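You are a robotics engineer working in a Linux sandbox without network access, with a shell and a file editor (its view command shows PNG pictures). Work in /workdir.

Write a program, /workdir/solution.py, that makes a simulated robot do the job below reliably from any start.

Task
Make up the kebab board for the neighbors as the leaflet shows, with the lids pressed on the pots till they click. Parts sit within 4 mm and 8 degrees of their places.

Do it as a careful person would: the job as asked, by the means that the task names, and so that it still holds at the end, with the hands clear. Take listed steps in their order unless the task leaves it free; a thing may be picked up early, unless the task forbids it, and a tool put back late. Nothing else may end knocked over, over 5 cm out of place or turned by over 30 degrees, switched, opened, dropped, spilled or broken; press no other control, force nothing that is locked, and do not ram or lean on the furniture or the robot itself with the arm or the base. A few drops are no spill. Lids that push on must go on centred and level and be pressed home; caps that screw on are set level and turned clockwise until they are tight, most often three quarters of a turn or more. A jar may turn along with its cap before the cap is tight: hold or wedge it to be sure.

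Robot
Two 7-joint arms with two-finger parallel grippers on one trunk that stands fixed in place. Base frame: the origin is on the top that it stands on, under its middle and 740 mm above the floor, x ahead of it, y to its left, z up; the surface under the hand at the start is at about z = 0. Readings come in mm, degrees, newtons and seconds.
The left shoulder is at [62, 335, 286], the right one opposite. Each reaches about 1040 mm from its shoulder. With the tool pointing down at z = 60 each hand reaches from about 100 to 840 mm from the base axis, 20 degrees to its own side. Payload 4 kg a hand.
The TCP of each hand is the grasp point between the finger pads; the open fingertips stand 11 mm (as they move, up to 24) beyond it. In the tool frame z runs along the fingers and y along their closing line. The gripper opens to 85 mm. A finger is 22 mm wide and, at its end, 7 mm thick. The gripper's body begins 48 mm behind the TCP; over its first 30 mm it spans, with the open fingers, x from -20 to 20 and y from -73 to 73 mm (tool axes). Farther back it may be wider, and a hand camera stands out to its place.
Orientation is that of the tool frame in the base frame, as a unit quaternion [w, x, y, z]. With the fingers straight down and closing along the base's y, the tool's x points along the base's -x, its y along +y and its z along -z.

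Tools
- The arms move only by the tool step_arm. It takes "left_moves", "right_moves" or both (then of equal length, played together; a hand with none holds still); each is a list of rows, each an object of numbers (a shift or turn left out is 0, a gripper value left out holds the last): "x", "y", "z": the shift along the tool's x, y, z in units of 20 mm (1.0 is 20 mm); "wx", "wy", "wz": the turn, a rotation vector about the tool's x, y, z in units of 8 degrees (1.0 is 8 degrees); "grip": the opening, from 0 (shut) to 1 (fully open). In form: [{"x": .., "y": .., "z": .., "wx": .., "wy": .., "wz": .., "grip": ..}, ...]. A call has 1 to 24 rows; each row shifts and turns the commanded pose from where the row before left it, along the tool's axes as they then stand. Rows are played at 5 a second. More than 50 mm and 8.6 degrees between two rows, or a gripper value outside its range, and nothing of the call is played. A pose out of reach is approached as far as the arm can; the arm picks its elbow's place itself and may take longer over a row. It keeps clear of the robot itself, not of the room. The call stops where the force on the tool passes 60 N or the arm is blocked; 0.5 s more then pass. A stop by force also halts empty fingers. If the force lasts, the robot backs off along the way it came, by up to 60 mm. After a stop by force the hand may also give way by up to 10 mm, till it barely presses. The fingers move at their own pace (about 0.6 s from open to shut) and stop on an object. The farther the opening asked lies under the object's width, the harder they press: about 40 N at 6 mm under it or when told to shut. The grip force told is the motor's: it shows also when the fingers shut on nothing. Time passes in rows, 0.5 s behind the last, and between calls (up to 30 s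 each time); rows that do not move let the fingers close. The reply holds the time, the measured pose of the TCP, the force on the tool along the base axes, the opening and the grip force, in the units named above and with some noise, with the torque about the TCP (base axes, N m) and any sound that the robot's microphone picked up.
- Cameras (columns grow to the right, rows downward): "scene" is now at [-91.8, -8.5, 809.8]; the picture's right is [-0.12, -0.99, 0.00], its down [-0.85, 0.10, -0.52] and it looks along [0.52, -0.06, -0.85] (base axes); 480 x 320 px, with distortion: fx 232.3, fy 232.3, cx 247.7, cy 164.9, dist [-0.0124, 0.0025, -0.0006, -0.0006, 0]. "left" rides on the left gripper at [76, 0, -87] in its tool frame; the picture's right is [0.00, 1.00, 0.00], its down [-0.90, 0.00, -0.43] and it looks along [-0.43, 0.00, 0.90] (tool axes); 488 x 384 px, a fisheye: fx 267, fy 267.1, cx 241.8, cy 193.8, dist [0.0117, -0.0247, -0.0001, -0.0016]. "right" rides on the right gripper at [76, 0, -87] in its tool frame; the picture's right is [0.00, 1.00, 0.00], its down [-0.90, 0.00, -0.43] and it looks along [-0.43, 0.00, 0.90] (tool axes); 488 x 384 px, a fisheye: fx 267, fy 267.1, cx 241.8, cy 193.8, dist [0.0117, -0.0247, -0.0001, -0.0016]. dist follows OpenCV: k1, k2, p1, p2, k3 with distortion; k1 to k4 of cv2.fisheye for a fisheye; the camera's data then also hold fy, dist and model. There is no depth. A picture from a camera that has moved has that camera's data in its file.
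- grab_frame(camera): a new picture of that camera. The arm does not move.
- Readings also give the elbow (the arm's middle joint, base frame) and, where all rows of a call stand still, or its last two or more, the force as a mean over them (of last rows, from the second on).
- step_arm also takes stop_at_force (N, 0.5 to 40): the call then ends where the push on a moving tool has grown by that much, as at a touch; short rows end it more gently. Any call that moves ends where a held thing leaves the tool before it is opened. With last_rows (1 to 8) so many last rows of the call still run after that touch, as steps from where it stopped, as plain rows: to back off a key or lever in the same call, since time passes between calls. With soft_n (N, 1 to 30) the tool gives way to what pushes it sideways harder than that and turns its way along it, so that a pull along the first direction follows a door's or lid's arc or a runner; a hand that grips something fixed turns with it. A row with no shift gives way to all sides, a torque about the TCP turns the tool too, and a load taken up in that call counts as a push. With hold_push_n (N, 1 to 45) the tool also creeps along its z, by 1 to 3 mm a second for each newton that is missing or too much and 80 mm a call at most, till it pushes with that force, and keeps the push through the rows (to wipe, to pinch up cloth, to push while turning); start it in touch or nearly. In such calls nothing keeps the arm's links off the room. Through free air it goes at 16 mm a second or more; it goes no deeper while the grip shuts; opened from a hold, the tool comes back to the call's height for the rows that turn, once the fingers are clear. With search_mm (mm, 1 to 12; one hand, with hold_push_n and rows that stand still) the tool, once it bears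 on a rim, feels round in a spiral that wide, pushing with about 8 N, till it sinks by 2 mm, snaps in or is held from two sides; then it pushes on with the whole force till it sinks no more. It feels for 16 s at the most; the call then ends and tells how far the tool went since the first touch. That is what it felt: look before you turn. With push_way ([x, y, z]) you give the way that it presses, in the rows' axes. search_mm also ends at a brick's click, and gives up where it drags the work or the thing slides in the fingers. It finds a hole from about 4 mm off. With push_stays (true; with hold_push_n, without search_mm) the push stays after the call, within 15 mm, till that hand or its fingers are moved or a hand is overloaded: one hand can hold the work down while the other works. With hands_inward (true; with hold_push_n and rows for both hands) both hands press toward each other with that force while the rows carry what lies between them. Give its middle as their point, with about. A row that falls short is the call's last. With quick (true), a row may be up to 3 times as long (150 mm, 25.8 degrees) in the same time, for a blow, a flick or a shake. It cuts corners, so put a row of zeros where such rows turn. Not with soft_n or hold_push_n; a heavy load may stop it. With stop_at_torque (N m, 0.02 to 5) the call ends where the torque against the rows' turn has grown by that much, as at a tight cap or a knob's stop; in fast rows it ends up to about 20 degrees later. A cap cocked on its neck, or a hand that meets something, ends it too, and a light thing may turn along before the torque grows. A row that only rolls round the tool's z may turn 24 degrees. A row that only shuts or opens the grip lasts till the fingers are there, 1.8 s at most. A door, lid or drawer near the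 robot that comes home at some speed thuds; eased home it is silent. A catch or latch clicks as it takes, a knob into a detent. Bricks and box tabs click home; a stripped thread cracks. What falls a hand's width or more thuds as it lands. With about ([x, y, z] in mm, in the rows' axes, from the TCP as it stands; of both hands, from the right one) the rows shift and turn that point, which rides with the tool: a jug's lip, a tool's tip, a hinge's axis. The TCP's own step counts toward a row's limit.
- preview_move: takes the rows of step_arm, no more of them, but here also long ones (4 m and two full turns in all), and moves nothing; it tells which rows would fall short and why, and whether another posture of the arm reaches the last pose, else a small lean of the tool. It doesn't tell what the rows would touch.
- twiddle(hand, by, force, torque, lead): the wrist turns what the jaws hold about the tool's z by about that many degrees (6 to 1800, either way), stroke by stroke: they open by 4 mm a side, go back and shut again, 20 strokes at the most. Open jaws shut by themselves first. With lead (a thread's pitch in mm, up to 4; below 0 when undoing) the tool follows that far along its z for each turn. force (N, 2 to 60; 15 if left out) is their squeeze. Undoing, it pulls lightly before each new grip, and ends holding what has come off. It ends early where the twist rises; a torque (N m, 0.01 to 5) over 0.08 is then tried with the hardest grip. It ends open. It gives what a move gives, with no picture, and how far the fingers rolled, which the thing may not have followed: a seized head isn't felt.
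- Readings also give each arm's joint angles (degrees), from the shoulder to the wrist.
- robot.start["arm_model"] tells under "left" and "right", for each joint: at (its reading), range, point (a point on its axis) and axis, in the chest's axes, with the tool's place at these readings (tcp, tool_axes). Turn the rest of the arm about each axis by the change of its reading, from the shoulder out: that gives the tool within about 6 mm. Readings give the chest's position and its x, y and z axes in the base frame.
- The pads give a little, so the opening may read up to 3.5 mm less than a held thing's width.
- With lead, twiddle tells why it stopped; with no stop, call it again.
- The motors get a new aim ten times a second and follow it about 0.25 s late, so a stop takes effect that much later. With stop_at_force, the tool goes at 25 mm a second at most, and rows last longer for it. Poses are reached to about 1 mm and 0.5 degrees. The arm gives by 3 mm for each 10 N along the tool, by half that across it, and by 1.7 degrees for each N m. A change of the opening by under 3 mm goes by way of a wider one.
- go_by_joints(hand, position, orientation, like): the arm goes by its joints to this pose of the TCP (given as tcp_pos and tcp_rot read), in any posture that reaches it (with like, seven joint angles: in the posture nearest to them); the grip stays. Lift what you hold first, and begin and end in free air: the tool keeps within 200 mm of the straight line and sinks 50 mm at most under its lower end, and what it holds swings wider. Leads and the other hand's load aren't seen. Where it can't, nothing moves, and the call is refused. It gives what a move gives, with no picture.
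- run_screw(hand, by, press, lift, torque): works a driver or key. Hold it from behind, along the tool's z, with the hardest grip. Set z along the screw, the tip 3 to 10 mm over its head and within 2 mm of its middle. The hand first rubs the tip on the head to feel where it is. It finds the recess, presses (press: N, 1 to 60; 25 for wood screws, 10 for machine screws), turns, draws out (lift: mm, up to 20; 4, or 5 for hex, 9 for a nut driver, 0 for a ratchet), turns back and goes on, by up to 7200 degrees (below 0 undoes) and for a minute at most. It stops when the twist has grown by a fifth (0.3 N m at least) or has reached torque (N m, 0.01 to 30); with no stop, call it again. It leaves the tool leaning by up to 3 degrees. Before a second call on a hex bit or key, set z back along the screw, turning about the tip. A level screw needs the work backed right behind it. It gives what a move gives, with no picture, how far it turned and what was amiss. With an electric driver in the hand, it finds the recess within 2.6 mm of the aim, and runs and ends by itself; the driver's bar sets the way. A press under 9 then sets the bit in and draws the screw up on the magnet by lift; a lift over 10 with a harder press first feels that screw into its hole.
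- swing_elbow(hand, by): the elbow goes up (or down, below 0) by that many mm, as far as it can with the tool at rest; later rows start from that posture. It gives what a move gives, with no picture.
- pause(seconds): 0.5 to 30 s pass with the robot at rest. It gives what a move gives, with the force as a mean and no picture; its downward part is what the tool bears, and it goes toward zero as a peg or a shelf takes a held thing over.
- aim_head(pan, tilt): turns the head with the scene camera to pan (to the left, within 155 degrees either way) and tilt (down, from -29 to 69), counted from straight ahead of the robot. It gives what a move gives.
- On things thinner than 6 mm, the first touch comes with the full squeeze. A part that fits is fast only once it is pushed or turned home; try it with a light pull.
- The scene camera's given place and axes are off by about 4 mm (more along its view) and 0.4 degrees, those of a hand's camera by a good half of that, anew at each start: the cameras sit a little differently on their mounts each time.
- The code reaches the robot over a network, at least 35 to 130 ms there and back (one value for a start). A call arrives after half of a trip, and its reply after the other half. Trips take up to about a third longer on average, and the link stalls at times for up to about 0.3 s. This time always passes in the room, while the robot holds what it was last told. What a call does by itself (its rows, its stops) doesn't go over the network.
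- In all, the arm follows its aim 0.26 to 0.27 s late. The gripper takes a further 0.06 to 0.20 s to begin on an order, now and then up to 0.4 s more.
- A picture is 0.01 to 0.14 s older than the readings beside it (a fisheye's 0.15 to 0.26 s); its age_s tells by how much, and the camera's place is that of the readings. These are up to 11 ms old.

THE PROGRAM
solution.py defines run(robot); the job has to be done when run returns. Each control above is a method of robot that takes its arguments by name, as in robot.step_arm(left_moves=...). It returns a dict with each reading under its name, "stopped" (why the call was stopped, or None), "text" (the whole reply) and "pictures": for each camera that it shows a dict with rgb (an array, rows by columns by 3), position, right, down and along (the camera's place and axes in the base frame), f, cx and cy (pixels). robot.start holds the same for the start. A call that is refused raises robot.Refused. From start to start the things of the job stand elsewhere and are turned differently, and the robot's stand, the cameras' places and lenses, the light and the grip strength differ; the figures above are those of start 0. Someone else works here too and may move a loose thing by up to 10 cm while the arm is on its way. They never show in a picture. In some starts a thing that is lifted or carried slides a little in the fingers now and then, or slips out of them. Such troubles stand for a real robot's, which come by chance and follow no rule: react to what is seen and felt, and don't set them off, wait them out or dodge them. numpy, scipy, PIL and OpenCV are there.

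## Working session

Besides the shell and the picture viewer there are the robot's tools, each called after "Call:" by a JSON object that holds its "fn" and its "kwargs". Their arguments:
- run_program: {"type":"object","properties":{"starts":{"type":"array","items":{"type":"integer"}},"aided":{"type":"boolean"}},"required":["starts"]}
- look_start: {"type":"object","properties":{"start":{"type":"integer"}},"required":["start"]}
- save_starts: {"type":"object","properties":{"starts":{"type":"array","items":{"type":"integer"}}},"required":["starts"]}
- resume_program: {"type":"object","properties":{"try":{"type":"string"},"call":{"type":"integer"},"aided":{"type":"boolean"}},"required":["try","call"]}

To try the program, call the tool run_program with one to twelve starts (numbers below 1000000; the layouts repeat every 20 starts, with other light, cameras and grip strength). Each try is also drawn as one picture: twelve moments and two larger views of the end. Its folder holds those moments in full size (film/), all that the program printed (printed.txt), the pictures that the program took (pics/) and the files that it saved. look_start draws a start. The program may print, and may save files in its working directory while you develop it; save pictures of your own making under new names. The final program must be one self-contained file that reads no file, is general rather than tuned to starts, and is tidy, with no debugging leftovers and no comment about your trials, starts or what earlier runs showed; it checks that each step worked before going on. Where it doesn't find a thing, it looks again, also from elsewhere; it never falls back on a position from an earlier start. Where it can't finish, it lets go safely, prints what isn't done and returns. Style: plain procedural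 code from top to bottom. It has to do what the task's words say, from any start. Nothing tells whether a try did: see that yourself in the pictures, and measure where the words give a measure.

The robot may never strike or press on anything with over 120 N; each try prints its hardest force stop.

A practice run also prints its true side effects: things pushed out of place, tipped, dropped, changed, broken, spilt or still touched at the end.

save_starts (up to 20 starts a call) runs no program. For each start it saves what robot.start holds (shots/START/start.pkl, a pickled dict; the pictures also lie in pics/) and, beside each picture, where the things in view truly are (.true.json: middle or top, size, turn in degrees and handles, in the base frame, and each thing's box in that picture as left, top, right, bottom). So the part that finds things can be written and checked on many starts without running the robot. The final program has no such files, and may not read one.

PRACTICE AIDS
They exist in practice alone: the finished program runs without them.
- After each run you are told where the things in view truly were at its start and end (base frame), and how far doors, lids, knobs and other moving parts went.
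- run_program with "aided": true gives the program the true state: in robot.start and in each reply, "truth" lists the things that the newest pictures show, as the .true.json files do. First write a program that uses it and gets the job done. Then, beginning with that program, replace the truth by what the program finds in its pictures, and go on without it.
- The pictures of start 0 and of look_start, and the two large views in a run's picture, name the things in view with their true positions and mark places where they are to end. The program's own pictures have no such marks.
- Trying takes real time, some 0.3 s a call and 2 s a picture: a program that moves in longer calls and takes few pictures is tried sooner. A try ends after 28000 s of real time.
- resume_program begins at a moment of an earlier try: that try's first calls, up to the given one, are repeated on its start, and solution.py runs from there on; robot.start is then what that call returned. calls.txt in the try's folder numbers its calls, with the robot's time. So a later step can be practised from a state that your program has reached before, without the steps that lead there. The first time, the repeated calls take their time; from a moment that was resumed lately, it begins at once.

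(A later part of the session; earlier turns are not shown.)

View /workdir/runs/028_start81/film.png

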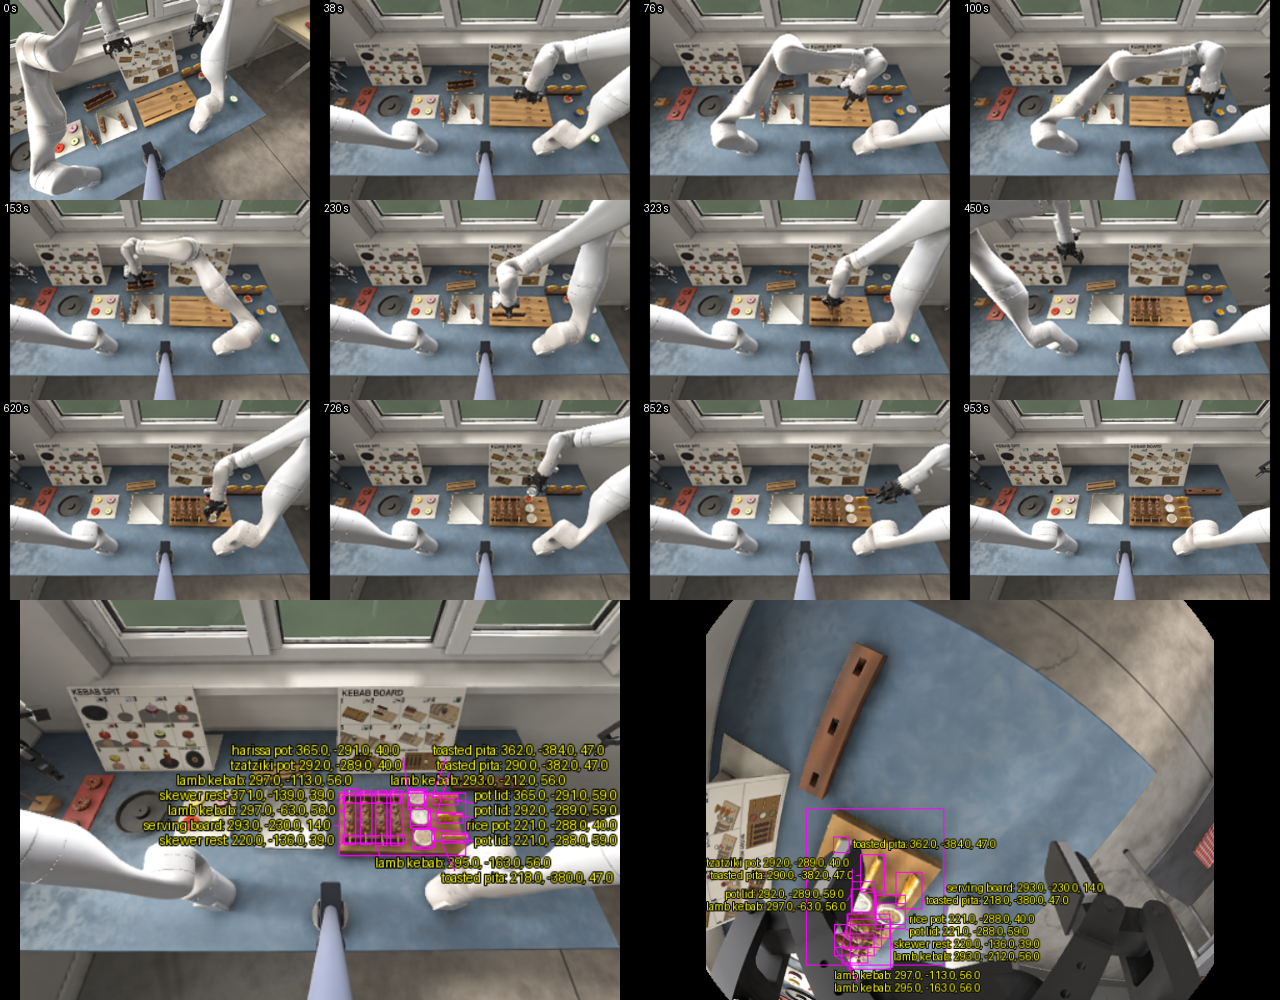

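Call:
{"fn": "run_program", "kwargs": {"starts": [84,85,86,87,88,89,90,91]}}

```text
start 84: the program ran to its end; ended at 938 s after 541 calls; force stops 0; side effects: none; picture: runs/029_start84/film.png
truly, at the start (base frame, mm): serving board middle [313.0, -212.0, 14.0], turned -88.0 degrees; skewer rest middle [511.0, 119.0, 31.0], turned -92.0 degrees; skewer rest middle [551.0, 117.0, 31.0], turned -92.0 degrees; lamb kebab middle [303.0, 211.0, 17.0], turned -4.0 degrees; lamb kebab middle [301.0, 158.0, 17.0], turned -3.0 degrees; lamb kebab middle [365.0, 275.0, 13.0], turned 179.0 degrees; lamb kebab middle [297.0, 52.0, 17.0], turned 0.0 degrees; rice pot middle [147.0, -663.0, 21.0], turned 74.0 degrees; toasted pita middle [433.0, -534.0, 47.0], turned -86.0 degrees; tzatziki pot middle [334.0, -607.0, 21.0], turned -59.0 degrees; toasted pita middle [440.0, -634.0, 47.0], turned -86.0 degrees; harissa pot middle [194.0, -498.0, 21.0], turned 177.0 degrees; toasted pita middle [446.0, -733.0, 47.0], turned -86.0 degrees; pot lid middle [533.0, -620.0, 5.0], turned -131.0 degrees; pot lid middle [226.0, -668.0, 5.0], turned 1.0 degrees; pot lid middle [296.0, -467.0, 5.0], turned -93.0 degrees
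truly, at the end (base frame, mm): serving board middle [313.0, -212.0, 14.0], turned -88.0 degrees; skewer rest middle [384.0, -117.0, 39.0], turned -88.0 degrees; skewer rest middle [235.0, -122.0, 39.0], turned 92.0 degrees; lamb kebab middle [311.0, -144.0, 56.0], turned 2.0 degrees; lamb kebab middle [309.0, -94.0, 56.0], turned 2.0 degrees; lamb kebab middle [307.0, -44.0, 56.0], turned 2.0 degrees; lamb kebab middle [313.0, -194.0, 56.0], turned 2.0 degrees; rice pot middle [243.0, -273.0, 40.0], turned 74.0 degrees; toasted pita middle [245.0, -367.0, 47.0], turned -88.0 degrees; tzatziki pot middle [315.0, -273.0, 40.0], turned -31.0 degrees; toasted pita middle [317.0, -364.0, 47.0], turned -88.0 degrees; harissa pot middle [386.0, -268.0, 40.0], turned -153.0 degrees; toasted pita middle [390.0, -362.0, 47.0], turned -88.0 degrees; pot lid middle [243.0, -273.0, 59.0], turned -27.0 degrees; pot lid middle [315.0, -273.0, 59.0], turned 48.0 degrees; pot lid middle [386.0, -268.0, 59.0], turned -56.0 degrees
The kebab board is made up.

start 85: the program ran to its end; ended at 1005 s after 563 calls; force stops 0; side effects: none; picture: runs/029_start85/film.png
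truly, at the start (base frame, mm): serving board middle [290.0, 30.0, 14.0], turned -87.0 degrees; skewer rest middle [466.0, 372.0, 31.0], turned -92.0 degrees; skewer rest middle [506.0, 371.0, 31.0], turned -92.0 degrees; lamb kebab middle [285.0, 462.0, 17.0], turned -2.0 degrees; lamb kebab middle [371.0, 537.0, 13.0], turned 10.0 degrees; lamb kebab middle [285.0, 356.0, 17.0], turned 1.0 degrees; lamb kebab middle [285.0, 303.0, 17.0], turned 2.0 degrees; rice pot middle [156.0, -436.0, 21.0], turned 35.0 degrees; toasted pita middle [420.0, -240.0, 47.0], turned -90.0 degrees; tzatziki pot middle [325.0, -341.0, 21.0], turned -106.0 degrees; toasted pita middle [420.0, -340.0, 47.0], turned -90.0 degrees; harissa pot middle [305.0, -246.0, 21.0], turned -135.0 degrees; toasted pita middle [420.0, -440.0, 47.0], turned -90.0 degrees; pot lid middle [159.0, -271.0, 5.0], turned -110.0 degrees; pot lid middle [528.0, -362.0, 5.0], turned -38.0 degrees; pot lid middle [523.0, -261.0, 5.0], turned 17.0 degrees
truly, at the end (base frame, mm): serving board middle [290.0, 30.0, 14.0], turned -87.0 degrees; skewer rest middle [209.0, 117.0, 39.0], turned 93.0 degrees; skewer rest middle [359.0, 126.0, 39.0], turned -87.0 degrees; lamb kebab middle [286.0, 96.0, 56.0], turned 3.0 degrees; lamb kebab middle [290.0, 46.0, 56.0], turned 3.0 degrees; lamb kebab middle [283.0, 146.0, 56.0], turned 3.0 degrees; lamb kebab middle [279.0, 196.0, 56.0], turned 3.0 degrees; rice pot middle [222.0, -33.0, 40.0], turned -16.0 degrees; toasted pita middle [369.0, -118.0, 47.0], turned -86.0 degrees; tzatziki pot middle [294.0, -31.0, 40.0], turned -173.0 degrees; toasted pita middle [227.0, -127.0, 47.0], turned -87.0 degrees; harissa pot middle [364.0, -26.0, 40.0], turned -149.0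 degrees; toasted pita middle [298.0, -122.0, 47.0], turned 93.0 degrees; pot lid middle [364.0, -26.0, 59.0], turned -117.0 degrees; pot lid middle [294.0, -31.0, 59.0], turned 81.0 degrees; pot lid middle [222.0, -33.0, 59.0], turned 80.0 degrees
The harissa slipped out of the fingers.
The kebab board is made up.

start 86: the program ran to its end; ended at 1097 s after 599 calls; force stops 0; side effects: none; picture: runs/029_start86/film.png
truly, at the start (base frame, mm): serving board middle [336.0, -18.0, 14.0], turned 94.0 degrees; skewer rest middle [493.0, 353.0, 31.0], turned -89.0 degrees; skewer rest middle [533.0, 353.0, 31.0], turned -89.0 degrees; lamb kebab middle [305.0, 485.0, 13.0], turned -179.0 degrees; lamb kebab middle [335.0, 359.0, 17.0], turned -1.0 degrees; lamb kebab middle [335.0, 306.0, 17.0], turned 1.0 degrees; lamb kebab middle [300.0, 254.0, 17.0], turned -179.0 degrees; rice pot middle [402.0, -297.0, 21.0], turned 83.0 degrees; toasted pita middle [479.0, -299.0, 47.0], turned -88.0 degrees; tzatziki pot middle [374.0, -405.0, 21.0], turned -154.0 degrees; toasted pita middle [483.0, -399.0, 47.0], turned -88.0 degrees; harissa pot middle [101.0, -227.0, 21.0], turned 135.0 degrees; toasted pita middle [487.0, -499.0, 47.0], turned -88.0 degrees; pot lid middle [238.0, -434.0, 5.0], turned 89.0 degrees; pot lid middle [589.0, -308.0, 5.0], turned -123.0 degrees; pot lid middle [348.0, -521.0, 5.0], turned 14.0 degrees
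truly, at the end (base frame, mm): serving board middle [336.0, -18.0, 14.0], turned 94.0 degrees; skewer rest middle [267.0, -115.0, 39.0], turned -86.0 degrees; skewer rest middle [417.0, -105.0, 39.0], turned -87.0 degrees; lamb kebab middle [343.0, -135.0, 56.0], turned -176.0 degrees; lamb kebab middle [338.0, -35.0, 56.0], turned -176.0 degrees; lamb kebab middle [348.0, -185.0, 56.0], turned -176.0 degrees; lamb kebab middle [340.0, -85.0, 56.0], turned -176.0 degrees; rice pot middle [405.0, 47.0, 40.0], turned 168.0 degrees; toasted pita middle [254.0, 130.0, 47.0], turned 94.0 degrees; tzatziki pot middle [332.0, 43.0, 40.0], turned -131.0 degrees; toasted pita middle [327.0, 133.0, 47.0], turned -86.0 degrees; harissa pot middle [262.0, 38.0, 40.0], turned -179.0 degrees; toasted pita middle [399.0, 138.0, 47.0], turned -86.0 degrees; pot lid middle [262.0, 38.0, 59.0], turned 95.0 degrees; pot lid middle [332.0, 43.0, 59.0], turned -20.0 degrees; pot lid middle [405.0, 47.0, 59.0], turned 176.0 degrees
The kebab board is made up.

start 87: the program ran to its end; ended at 936 s after 527 calls; force stops 0; side effects: none; picture: runs/029_start87/film.png
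truly, at the start (base frame, mm): serving board middle [292.0, -122.0, 14.0], turned -85.0 degrees; skewer rest middle [534.0, 259.0, 31.0], turned -95.0 degrees; skewer rest middle [573.0, 255.0, 31.0], turned -95.0 degrees; lamb kebab middle [302.0, 386.0, 13.0], turned 5.0 degrees; lamb kebab middle [360.0, 273.0, 17.0], turned -10.0 degrees; lamb kebab middle [338.0, 198.0, 17.0], turned 1.0 degrees; lamb kebab middle [338.0, 145.0, 17.0], turned 2.0 degrees; rice pot middle [78.0, -493.0, 21.0], turned 164.0 degrees; toasted pita middle [494.0, -405.0, 47.0], turned -95.0 degrees; tzatziki pot middle [375.0, -396.0, 21.0], turned 49.0 degrees; toasted pita middle [486.0, -504.0, 47.0], turned -95.0 degrees; harissa pot middle [214.0, -406.0, 21.0], turned -74.0 degrees; toasted pita middle [478.0, -604.0, 47.0], turned -95.0 degrees; pot lid middle [314.0, -571.0, 5.0], turned 87.0 degrees; pot lid middle [189.0, -630.0, 5.0], turned -166.0 degrees; pot lid middle [683.0, -492.0, 5.0], turned -71.0 degrees
truly, at the end (base frame, mm): serving board middle [292.0, -122.0, 14.0], turned -85.0 degrees; skewer rest middle [209.0, -37.0, 39.0], turned -85.0 degrees; skewer rest middle [360.0, -24.0, 39.0], turned -85.0 degrees; lamb kebab middle [277.0, 45.0, 56.0], turned 5.0 degrees; lamb kebab middle [282.0, -5.0, 56.0], turned 5.0 degrees; lamb kebab middle [286.0, -55.0, 56.0], turned 5.0 degrees; lamb kebab middle [290.0, -105.0, 56.0], turned 5.0 degrees; rice pot middle [226.0, -187.0, 40.0], turned -104.0 degrees; toasted pita middle [235.0, -279.0, 47.0], turned 95.0 degrees; tzatziki pot middle [297.0, -181.0, 40.0], turned 66.0 degrees; toasted pita middle [306.0, -273.0, 47.0], turned 95.0 degrees; harissa pot middle [368.0, -174.0, 40.0], turned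 -56.0 degrees; toasted pita middle [378.0, -268.0, 47.0], turned -85.0 degrees; pot lid middle [226.0, -187.0, 59.0], turned 150.0 degrees; pot lid middle [297.0, -181.0, 59.0], turned -33.0 degrees; pot lid middle [368.0, -174.0, 59.0], turned 37.0 degrees
The kebab board is made up.

start 88: the program ran to its end; ended at 1188 s after 702 calls; force stops 0; side effects: none; picture: runs/029_start88/film.png
truly, at the start (base frame, mm): serving board middle [316.0, 97.0, 14.0], turned -90.0 degrees; skewer rest middle [531.0, 426.0, 31.0], turned -87.0 degrees; skewer rest middle [570.0, 428.0, 31.0], turned -87.0 degrees; lamb kebab middle [284.0, 556.0, 17.0], turned -5.0 degrees; lamb kebab middle [281.0, 504.0, 17.0], turned -4.0 degrees; lamb kebab middle [279.0, 451.0, 17.0], turned -2.0 degrees; lamb kebab middle [276.0, 398.0, 17.0], turned -1.0 degrees; rice pot middle [202.0, -184.0, 21.0], turned 45.0 degrees; toasted pita middle [458.0, -211.0, 47.0], turned -86.0 degrees; tzatziki pot middle [369.0, -379.0, 21.0], turned -63.0 degrees; toasted pita middle [464.0, -310.0, 47.0], turned -86.0 degrees; harissa pot middle [292.0, -183.0, 21.0], turned 42.0 degrees; toasted pita middle [471.0, -410.0, 47.0], turned -86.0 degrees; pot lid middle [187.0, -362.0, 5.0], turned 134.0 degrees; pot lid middle [349.0, -276.0, 5.0], turned 11.0 degrees; pot lid middle [598.0, -279.0, 5.0], turned -9.0 degrees
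truly, at the end (base frame, mm): serving board middle [316.0, 97.0, 14.0], turned -90.0 degrees; skewer rest middle [391.0, 189.0, 39.0], turned -90.0 degrees; skewer rest middle [241.0, 190.0, 39.0], turned 90.0 degrees; lamb kebab middle [317.0, 115.0, 56.0], turned 0.0 degrees; lamb kebab middle [316.0, 165.0, 56.0], turned 0.0 degrees; lamb kebab middle [316.0, 215.0, 56.0], turned 0.0 degrees; lamb kebab middle [317.0, 265.0, 56.0], turned 0.0 degrees; rice pot middle [245.0, 39.0, 40.0], turned 70.0 degrees; toasted pita middle [387.0, -55.0, 47.0], turned -90.0 degrees; tzatziki pot middle [316.0, 38.0, 40.0], turned -12.0 degrees; toasted pita middle [316.0, -55.0, 47.0], turned -90.0 degrees; harissa pot middle [389.0, 37.0, 40.0], turned 65.0 degrees; toasted pita middle [245.0, -54.0, 47.0], turned 90.0 degrees; pot lid middle [389.0, 37.0, 59.0], turned 92.0 degrees; pot lid middle [245.0, 39.0, 59.0], turned 93.0 degrees; pot lid middle [316.0, 38.0, 59.0], turned 77.0 degrees
The rest slipped out of the fingers.
The pita slipped out of the fingers.
The kebab board is made up.

start 89: the program ran to its end; ended at 977 s after 530 calls; force stops 0; side effects: none; picture: runs/029_start89/film.png
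truly, at the start (base frame, mm): serving board middle [345.0, -10.0, 14.0], turned -87.0 degrees; skewer rest middle [569.0, 343.0, 31.0], turned -97.0 degrees; skewer rest middle [609.0, 338.0, 31.0], turned -97.0 degrees; lamb kebab middle [335.0, 412.0, 17.0], turned -2.0 degrees; lamb kebab middle [335.0, 359.0, 17.0], turned -1.0 degrees; lamb kebab middle [273.0, 291.0, 17.0], turned 178.0 degrees; lamb kebab middle [387.0, 486.0, 13.0], turned 168.0 degrees; rice pot middle [302.0, -489.0, 21.0], turned -88.0 degrees; toasted pita middle [496.0, -324.0, 47.0], turned -88.0 degrees; tzatziki pot middle [388.0, -410.0, 21.0], turned 47.0 degrees; toasted pita middle [500.0, -424.0, 47.0], turned -88.0 degrees; harissa pot middle [358.0, -306.0, 21.0], turned 127.0 degrees; toasted pita middle [504.0, -524.0, 47.0], turned -88.0 degrees; pot lid middle [140.0, -234.0, 5.0], turned 108.0 degrees; pot lid middle [225.0, -404.0, 5.0], turned 169.0 degrees; pot lid middle [627.0, -400.0, 5.0], turned 131.0 degrees
truly, at the end (base frame, mm): serving board middle [345.0, -10.0, 14.0], turned -87.0 degrees; skewer rest middle [416.0, 86.0, 39.0], turned -87.0 degrees; skewer rest middle [266.0, 79.0, 39.0], turned -87.0 degrees; lamb kebab middle [340.0, 107.0, 56.0], turned 3.0 degrees; lamb kebab middle [343.0, 57.0, 56.0], turned 3.0 degrees; lamb kebab middle [338.0, 157.0, 56.0], turned 3.0 degrees; lamb kebab middle [344.0, 7.0, 56.0], turned 3.0 degrees; rice pot middle [277.0, -73.0, 40.0], turned 1.0 degrees; toasted pita middle [424.0, -159.0, 47.0], turned -87.0 degrees; tzatziki pot middle [348.0, -70.0, 40.0], turned 152.0 degrees; toasted pita middle [352.0, -162.0, 47.0], turned -87.0 degrees; harissa pot middle [421.0, -68.0, 40.0], turned 166.0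 degrees; toasted pita middle [281.0, -166.0, 47.0], turned -87.0 degrees; pot lid middle [348.0, -70.0, 59.0], turned 105.0 degrees; pot lid middle [421.0, -68.0, 59.0], turned -135.0 degrees; pot lid middle [277.0, -73.0, 59.0], turned -179.0 degrees
The kebab board is made up.

start 90: the program ran to its end; ended at 953 s after 531 calls; force stops 0; side effects: none; picture: runs/029_start90/film.png
truly, at the start (base frame, mm): serving board middle [330.0, 84.0, 14.0], turned -89.0 degrees; skewer rest middle [517.0, 443.0, 31.0], turned -98.0 degrees; skewer rest middle [556.0, 437.0, 31.0], turned -98.0 degrees; lamb kebab middle [280.0, 534.0, 17.0], turned -6.0 degrees; lamb kebab middle [323.0, 467.0, 17.0], turned -11.0 degrees; lamb kebab middle [313.0, 415.0, 17.0], turned -10.0 degrees; lamb kebab middle [303.0, 363.0, 17.0], turned -8.0 degrees; rice pot middle [565.0, -285.0, 21.0], turned -79.0 degrees; toasted pita middle [452.0, -200.0, 47.0], turned -86.0 degrees; tzatziki pot middle [203.0, -358.0, 21.0], turned -176.0 degrees; toasted pita middle [459.0, -300.0, 47.0], turned -86.0 degrees; harissa pot middle [133.0, -217.0, 21.0], turned -144.0 degrees; toasted pita middle [467.0, -400.0, 47.0], turned -86.0 degrees; pot lid middle [309.0, -409.0, 5.0], turned -55.0 degrees; pot lid middle [244.0, -220.0, 5.0], turned 7.0 degrees; pot lid middle [343.0, -217.0, 5.0], turned 5.0 degrees
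truly, at the end (base frame, mm): serving board middle [330.0, 84.0, 14.0], turned -89.0 degrees; skewer rest middle [254.0, 175.0, 39.0], turned -89.0 degrees; skewer rest middle [404.0, 178.0, 39.0], turned -89.0 degrees; lamb kebab middle [330.0, 151.0, 56.0], turned 1.0 degrees; lamb kebab middle [330.0, 101.0, 56.0], turned 1.0 degrees; lamb kebab middle [330.0, 201.0, 56.0], turned 1.0 degrees; lamb kebab middle [327.0, 251.0, 56.0], turned 1.0 degrees; rice pot middle [259.0, 22.0, 40.0], turned 29.0 degrees; toasted pita middle [405.0, -67.0, 47.0], turned -89.0 degrees; tzatziki pot middle [332.0, 23.0, 40.0], turned 139.0 degrees; toasted pita middle [334.0, -69.0, 47.0], turned -89.0 degrees; harissa pot middle [405.0, 24.0, 40.0], turned -124.0 degrees; toasted pita middle [261.0, -69.0, 47.0], turned 91.0 degrees; pot lid middle [405.0, 24.0, 59.0], turned -15.0 degrees; pot lid middle [332.0, 23.0, 59.0], turned 50.0 degrees; pot lid middle [259.0, 22.0, 59.0], turned -20.0 degrees
The kebab board is made up.

start 91: the program ran to its end; ended at 1009 s after 545 calls; force stops 0; side effects: none; picture: runs/029_start91/film.png
truly, at the start (base frame, mm): serving board middle [283.0, -207.0, 14.0], turned 99.0 degrees; skewer rest middle [505.0, 180.0, 31.0], turned -90.0 degrees; skewer rest middle [545.0, 180.0, 31.0], turned -90.0 degrees; lamb kebab middle [429.0, 334.0, 13.0], turned 2.0 degrees; lamb kebab middle [286.0, 206.0, 17.0], turned -180.0 degrees; lamb kebab middle [317.0, 124.0, 17.0], turned 2.0 degrees; lamb kebab middle [318.0, 71.0, 17.0], turned 3.0 degrees; rice pot middle [377.0, -574.0, 21.0], turned -45.0 degrees; toasted pita middle [470.0, -440.0, 47.0], turned -90.0 degrees; tzatziki pot middle [169.0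, -545.0, 21.0], turned -131.0 degrees; toasted pita middle [470.0, -540.0, 47.0], turned -90.0 degrees; harissa pot middle [260.0, -521.0, 21.0], turned 63.0 degrees; toasted pita middle [470.0, -640.0, 47.0], turned -90.0 degrees; pot lid middle [592.0, -499.0, 5.0], turned -178.0 degrees; pot lid middle [559.0, -639.0, 5.0], turned 174.0 degrees; pot lid middle [353.0, -679.0, 5.0], turned -20.0 degrees
truly, at the end (base frame, mm): serving board middle [283.0, -207.0, 14.0], turned 99.0 degrees; skewer rest middle [372.0, -286.0, 39.0], turned -81.0 degrees; skewer rest middle [224.0, -310.0, 39.0], turned -81.0 degrees; lamb kebab middle [310.0, -372.0, 56.0], turned -171.0 degrees; lamb kebab middle [301.0, -323.0, 56.0], turned -171.0 degrees; lamb kebab middle [286.0, -224.0, 56.0], turned -171.0 degrees; lamb kebab middle [293.0, -274.0, 56.0], turned -171.0 degrees; rice pot middle [345.0, -137.0, 40.0], turned 93.0 degrees; toasted pita middle [331.0, -46.0, 47.0], turned -80.0 degrees; tzatziki pot middle [274.0, -148.0, 40.0], turned -96.0 degrees; toasted pita middle [259.0, -58.0, 47.0], turned -80.0 degrees; harissa pot middle [203.0, -159.0, 40.0], turned 178.0 degrees; toasted pita middle [188.0, -69.0, 47.0], turned -80.0 degrees; pot lid middle [274.0, -148.0, 59.0], turned -89.0 degrees; pot lid middle [203.0, -159.0, 59.0], turned -72.0 degrees; pot lid middle [345.0, -137.0, 59.0], turned 140.0 degrees
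The kebab board is made up.
```

```bash
cd /workdir && sed -n '283,318p' runs/028_start79/calls.txt | cut -c1-220; echo; sed -n '82,145p' runs/028_start83/calls.txt | cut -c1-220; cat dev/seq.py; for d in runs/028_*; do echo $d $(grep -ci 'thud' $d/calls.txt) $(grep -ci 'left the tool\|slip' $d/calls.txt) $(grep -ci click $d/calls.txt); done
```

```text
283 506.0 s step_arm
284 511.0 s step_arm
285 511.9 s step_arm
286 513.0 s pause
287 513.1 s grab_frame
288 516.4 s go_by_joints
289 517.8 s step_arm
290 518.8 s pause
291 518.9 s grab_frame
292 520.6 s step_arm
293 524.0 s step_arm
294 525.0 s pause
295 525.1 s grab_frame
296 528.5 s step_arm
297 529.5 s step_arm
298 531.1 s step_arm
299 538.0 s go_by_joints
300 542.5 s go_by_joints
301 545.6 s step_arm
302 546.7 s pause
303 546.7 s grab_frame
304 550.1 s step_arm
305 554.0 s go_by_joints
306 559.0 s go_by_joints
307 560.3 s step_arm
308 561.4 s pause
309 561.4 s grab_frame
310 562.9 s step_arm
311 565.5 s go_by_joints
312 566.5 s pause
313 566.6 s grab_frame
314 571.4 s go_by_joints
315 572.4 s pause
316 572.5 s grab_frame
317 574.4 s step_arm
318 577.8 s step_arm

82 180.6 s step_arm
83 185.6 s step_arm
84 186.8 s step_arm
85 187.8 s pause
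86 187.9 s grab_frame
87 191.7 s go_by_joints
88 193.1 s step_arm
89 194.2 s pause
90 194.2 s grab_frame
91 197.7 s step_arm
92 198.7 s pause
93 198.7 s grab_frame
94 202.2 s step_arm
95 208.3 s step_arm
96 211.7 s step_arm
97 212.7 s pause
98 212.8 s grab_frame
99 213.6 s step_arm
100 215.8 s step_arm
101 217.0 s step_arm
102 218.8 s step_arm
103 222.2 s step_arm
104 223.7 s step_arm
105 228.5 s go_by_joints
106 232.1 s go_by_joints
107 233.2 s pause
108 233.2 s grab_frame
109 236.4 s step_arm
110 237.5 s pause
111 237.5 s grab_frame
112 238.4 s step_arm
113 239.2 s step_arm
114 239.9 s step_arm
115 241.0 s step_arm
116 244.3 s step_arm
117 245.2 s go_by_joints
118 246.3 s pause
119 246.3 s grab_frame
120 249.4 s step_arm
121 250.4 s pause
122 250.4 s grab_frame
123 251.3 s step_arm
124 252.1 s step_arm
125 252.9 s step_arm
126 254.2 s step_arm
127 257.7 s step_arm
128 258.6 s go_by_joints
129 259.6 s pause
130 259.6 s grab_frame
131 262.7 s step_arm
132 263.7 s pause
133 263.8 s grab_frame
134 264.7 s step_arm
135 265.4 s step_arm
136 266.2 s step_arm
137 267.4 s step_arm
138 270.7 s step_arm
139 271.6 s go_by_joints
140 272.6 s pause
141 272.7 s grab_frame
142 275.7 s step_arm
143 276.8 s pause
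144 276.8 s grab_frame
145 277.7 s step_arm
import glob,sys,re
# the calls of a run as letters: one group for each flight
SHORT={'L':'.','hL':'h','':'','LsLsssLsssss':'P','LssLsssss':'p','LsLsssssssL':'D','LsLssssssssL':'C','LsLsssLssssss':'?'}
for d in sorted(glob.glob(f'/workdir/runs/{sys.argv[1]}')):
    rows=[l.split() for l in open(d+'/calls.txt')]
    s=''.join({'go_by_joints':'g','step_arm':'s','pause':'p','grab_frame':'L','aim_head':'h'}[r[3]] for r in rows)
    out=[(m.start()+1,m.group(1).replace('pL','L')) for m in re.finditer(r'g+([^g]*)',s)]
    print(d[-11:],''.join(SHORT.get(t,'[%d %s]'%(n,t)) for n,t in out))
runs/028_start72 0 0 0
runs/028_start73 0 0 0
runs/028_start74 0 0 0
runs/028_start75 0 0 0
runs/028_start76 0 0 0
runs/028_start77 0 0 0
runs/028_start78 0 0 0
runs/028_start79 0 0 0
runs/028_start80 0 0 0
runs/028_start81 0 0 0
runs/028_start82 0 0 0
runs/028_start83 0 0 0
```

```bash
cd /workdir && cat > dev/ends029.txt <<'EOF'
84:313 -212 14 -88;384 -117 39 -88;235 -122 39 92;311 -144 56 2;309 -94 56 2;307 -44 56 2;313 -194 56 2;243 -273 40 0;245 -367 47 -88;315 -273 40 0;317 -364 47 -88;386 -268 40 0;390 -362 47 -88;243 -273 59 0;315 -273 59 0;386 -268 59 0
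85:290 30 14 -87;209 117 39 93;359 126 39 -87;286 96 56 3;290 46 56 3;283 146 56 3;279 196 56 3;222 -33 40 0;369 -118 47 -86;294 -31 40 0;227 -127 47 -87;364 -26 40 0;298 -122 47 93;364 -26 59 0;294 -31 59 0;222 -33 59 0
86:336 -18 14 94;267 -115 39 -86;417 -105 39 -87;343 -135 56 -176;338 -35 56 -176;348 -185 56 -176;340 -85 56 -176;405 47 40 0;254 130 47 94;332 43 40 0;327 133 47 -86;262 38 40 0;399 138 47 -86;262 38 59 0;332 43 59 0;405 47 59 0
87:292 -122 14 -85;209 -37 39 -85;360 -24 39 -85;277 45 56 5;282 -5 56 5;286 -55 56 5;290 -105 56 5;226 -187 40 0;235 -279 47 95;297 -181 40 0;306 -273 47 95;368 -174 40 0;378 -268 47 -85;226 -187 59 0;297 -181 59 0;368 -174 59 0
88:316 97 14 -90;391 189 39 -90;241 190 39 90;317 115 56 0;316 165 56 0;316 215 56 0;317 265 56 0;245 39 40 0;387 -55 47 -90;316 38 40 0;316 -55 47 -90;389 37 40 0;245 -54 47 90;389 37 59 0;245 39 59 0;316 38 59 0
89:345 -10 14 -87;416 86 39 -87;266 79 39 -87;340 107 56 3;343 57 56 3;338 157 56 3;344 7 56 3;277 -73 40 0;424 -159 47 -87;348 -70 40 0;352 -162 47 -87;421 -68 40 0;281 -166 47 -87;348 -70 59 0;421 -68 59 0;277 -73 59 0
90:330 84 14 -89;254 175 39 -89;404 178 39 -89;330 151 56 1;330 101 56 1;330 201 56 1;327 251 56 1;259 22 40 0;405 -67 47 -89;332 23 40 0;334 -69 47 -89;405 24 40 0;261 -69 47 91;405 24 59 0;332 23 59 0;259 22 59 0
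91:283 -207 14 99;372 -286 39 -81;224 -310 39 -81;310 -372 56 -171;301 -323 56 -171;286 -224 56 -171;293 -274 56 -171;345 -137 40 0;331 -46 47 -80;274 -148 40 0;259 -58 47 -80;203 -159 40 0;188 -69 47 -80;274 -148 59 0;203 -159 59 0;345 -137 59 0
EOF
python3 dev/ends.py dev/ends029.txt; python3 dev/seq.py '029_*'; cat dev/at.py; ls runs/029_start88 runs/029_start88/pics | head -20
```

```text
84 worst 1.8 mm (lid) range over yaw rounding 1.8-2.7 worst angle 0.0
85 worst 2.4 mm (kebab) range over yaw rounding 1.7-3.8 worst angle 1.0
86 worst 2.3 mm (lid) range over yaw rounding 1.7-3.5 worst angle 1.0
87 worst 1.8 mm (lid) range over yaw rounding 1.7-2.9 worst angle 0.0
88 worst 2.2 mm (rice) range over yaw rounding 2.1-2.7 worst angle 0.0
89 worst 2.1 mm (lid) range over yaw rounding 1.9-3.2 worst angle 0.0
90 worst 2.3 mm (lid) range over yaw rounding 2.3-3.1 worst angle 0.0
91 worst 1.3 mm (pita) range over yaw rounding 1.3-2.3 worst angle 1.0
029_start84 h........[33 sLs]..[44 sLs]...PD[93 sLsLsssLssssss]DpDpDpDpD[235 LssLss]...pDpDpD[336 sLssLssssss]CpCpCP[441 sLsLsssssssL]P[473 sLsLsssssssL]P[506 sLsLsssssssL]......
029_start85 h........[34 sLs].[43 sLs]...PDPDpDpDpDpD[231 LssLssssss]DpD[286 LssLsssssss]....pD...[350 LssLssssss]CpC[412 LssLssssss]CP[460 sLsLsssssssL]P[494 sLsLsssssssL]P[527 sLsLsssssssL]......
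029_start86 h...........[45 sLs]....PDPDpDpDpDpD.....[254 sLs]............pDpD[358 sLssLssssss]DpC[421 sLssLssssss]CpCP[498 sLsLsssssssL]P[530 sLsLsssssssL]P[563 sLsLsssssssL]......
029_start87 h...........[44 sLs]..PDP[106 LsLsssss]DpDpDpDpDpDpDpDpCpC[379 LssLssssss]CP[426 sLsLsssssssL]P[459 sLsLsssssssL]P[492 sLsLsssssssL]......
029_start88 h..............PDP[104 ss]....pD...pDpDpDpD[265 sLssLssssss]DpD[324 LssLss]...pDpC[397 sLssLssssss]C[429 sLssLssssss]CP[478 sLsLsssssssL]P[512 sLsLssss][524 sLsLssss][535 sLsLsssss][547 sLsLsssss][559 sLsLsssss][571 sLsLssss][582 sLsLsssssL]P[612 pss]....p[640 LLssLssssss][656 sLsLsssssssL].........
029_start89 h...............PD[90 sLsLsssLssssss]DpDpDpDpDpDpDpD[317 sLssLssssss]C[349 sLssLssssss]C[382 sLssLssssss]CP[430 sLsLsssssssL]P[462 sLsLsssssssL]P[495 sLsLsssssssL]......
029_start90 h..........[39 sLs][44 sLs]..PDP[106 LsLsssss]DpDpDpDpDpDpD[299 sLssLssssss]DpCpCpCP[428 sLsLsssssssL]P[462 sLsLsssssssL]P[495 sLsLsssssssL]......
029_start91 h...........[43 sLs]....P[81 sLsLsssssssLs]PDpDpDpDpDpDpDpDpC[361 sLssLssssss]CpCP[439 sLsLsssssssL]P[472 sLsLsssssssL]P[505 sLsLsssssssL]......
__name__='x'; exec(open('/workdir/dev/s61.py').read())
# usage: at.py columns run:first-last ...   shows the pictures taken between two calls
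ims=[];lab=[]
for a in sys.argv[2:]:
    run,r=a.split(':'); lo,hi=map(int,r.split('-')); d='/workdir/runs/'+run.replace('s','_start')
    grabs=[int(l.split()[0]) for l in open(d+'/calls.txt') if 'grab_frame' in l]
    files=sorted((f for f in glob.glob(d+'/pics/*.png') if '/000_' not in f),key=lambda f:int(f.split('/')[-1].split('_')[0]))
    assert len(files)==len(grabs)
    for n,f in zip(grabs,files):
        if lo<=n<=hi:
            p=rp(f[:-4]); ims.append(big(p,0.8,.7)); lab.append('%s c%d %s'%(run,n,(p['eye']@inv(CAMERA_MOUNT))[:3,3].round()))
sheet(ims,int(sys.argv[1]),'a',lab)
runs/029_start88:
calls.txt
film
film.png
pics
printed.txt
solution.py

runs/029_start88/pics:
000_left.json
000_left.png
000_right.json
000_right.png
000_scene.json
000_scene.png
006_scene.json
006_scene.png
011_right.json
011_right.png
015_right.json
```

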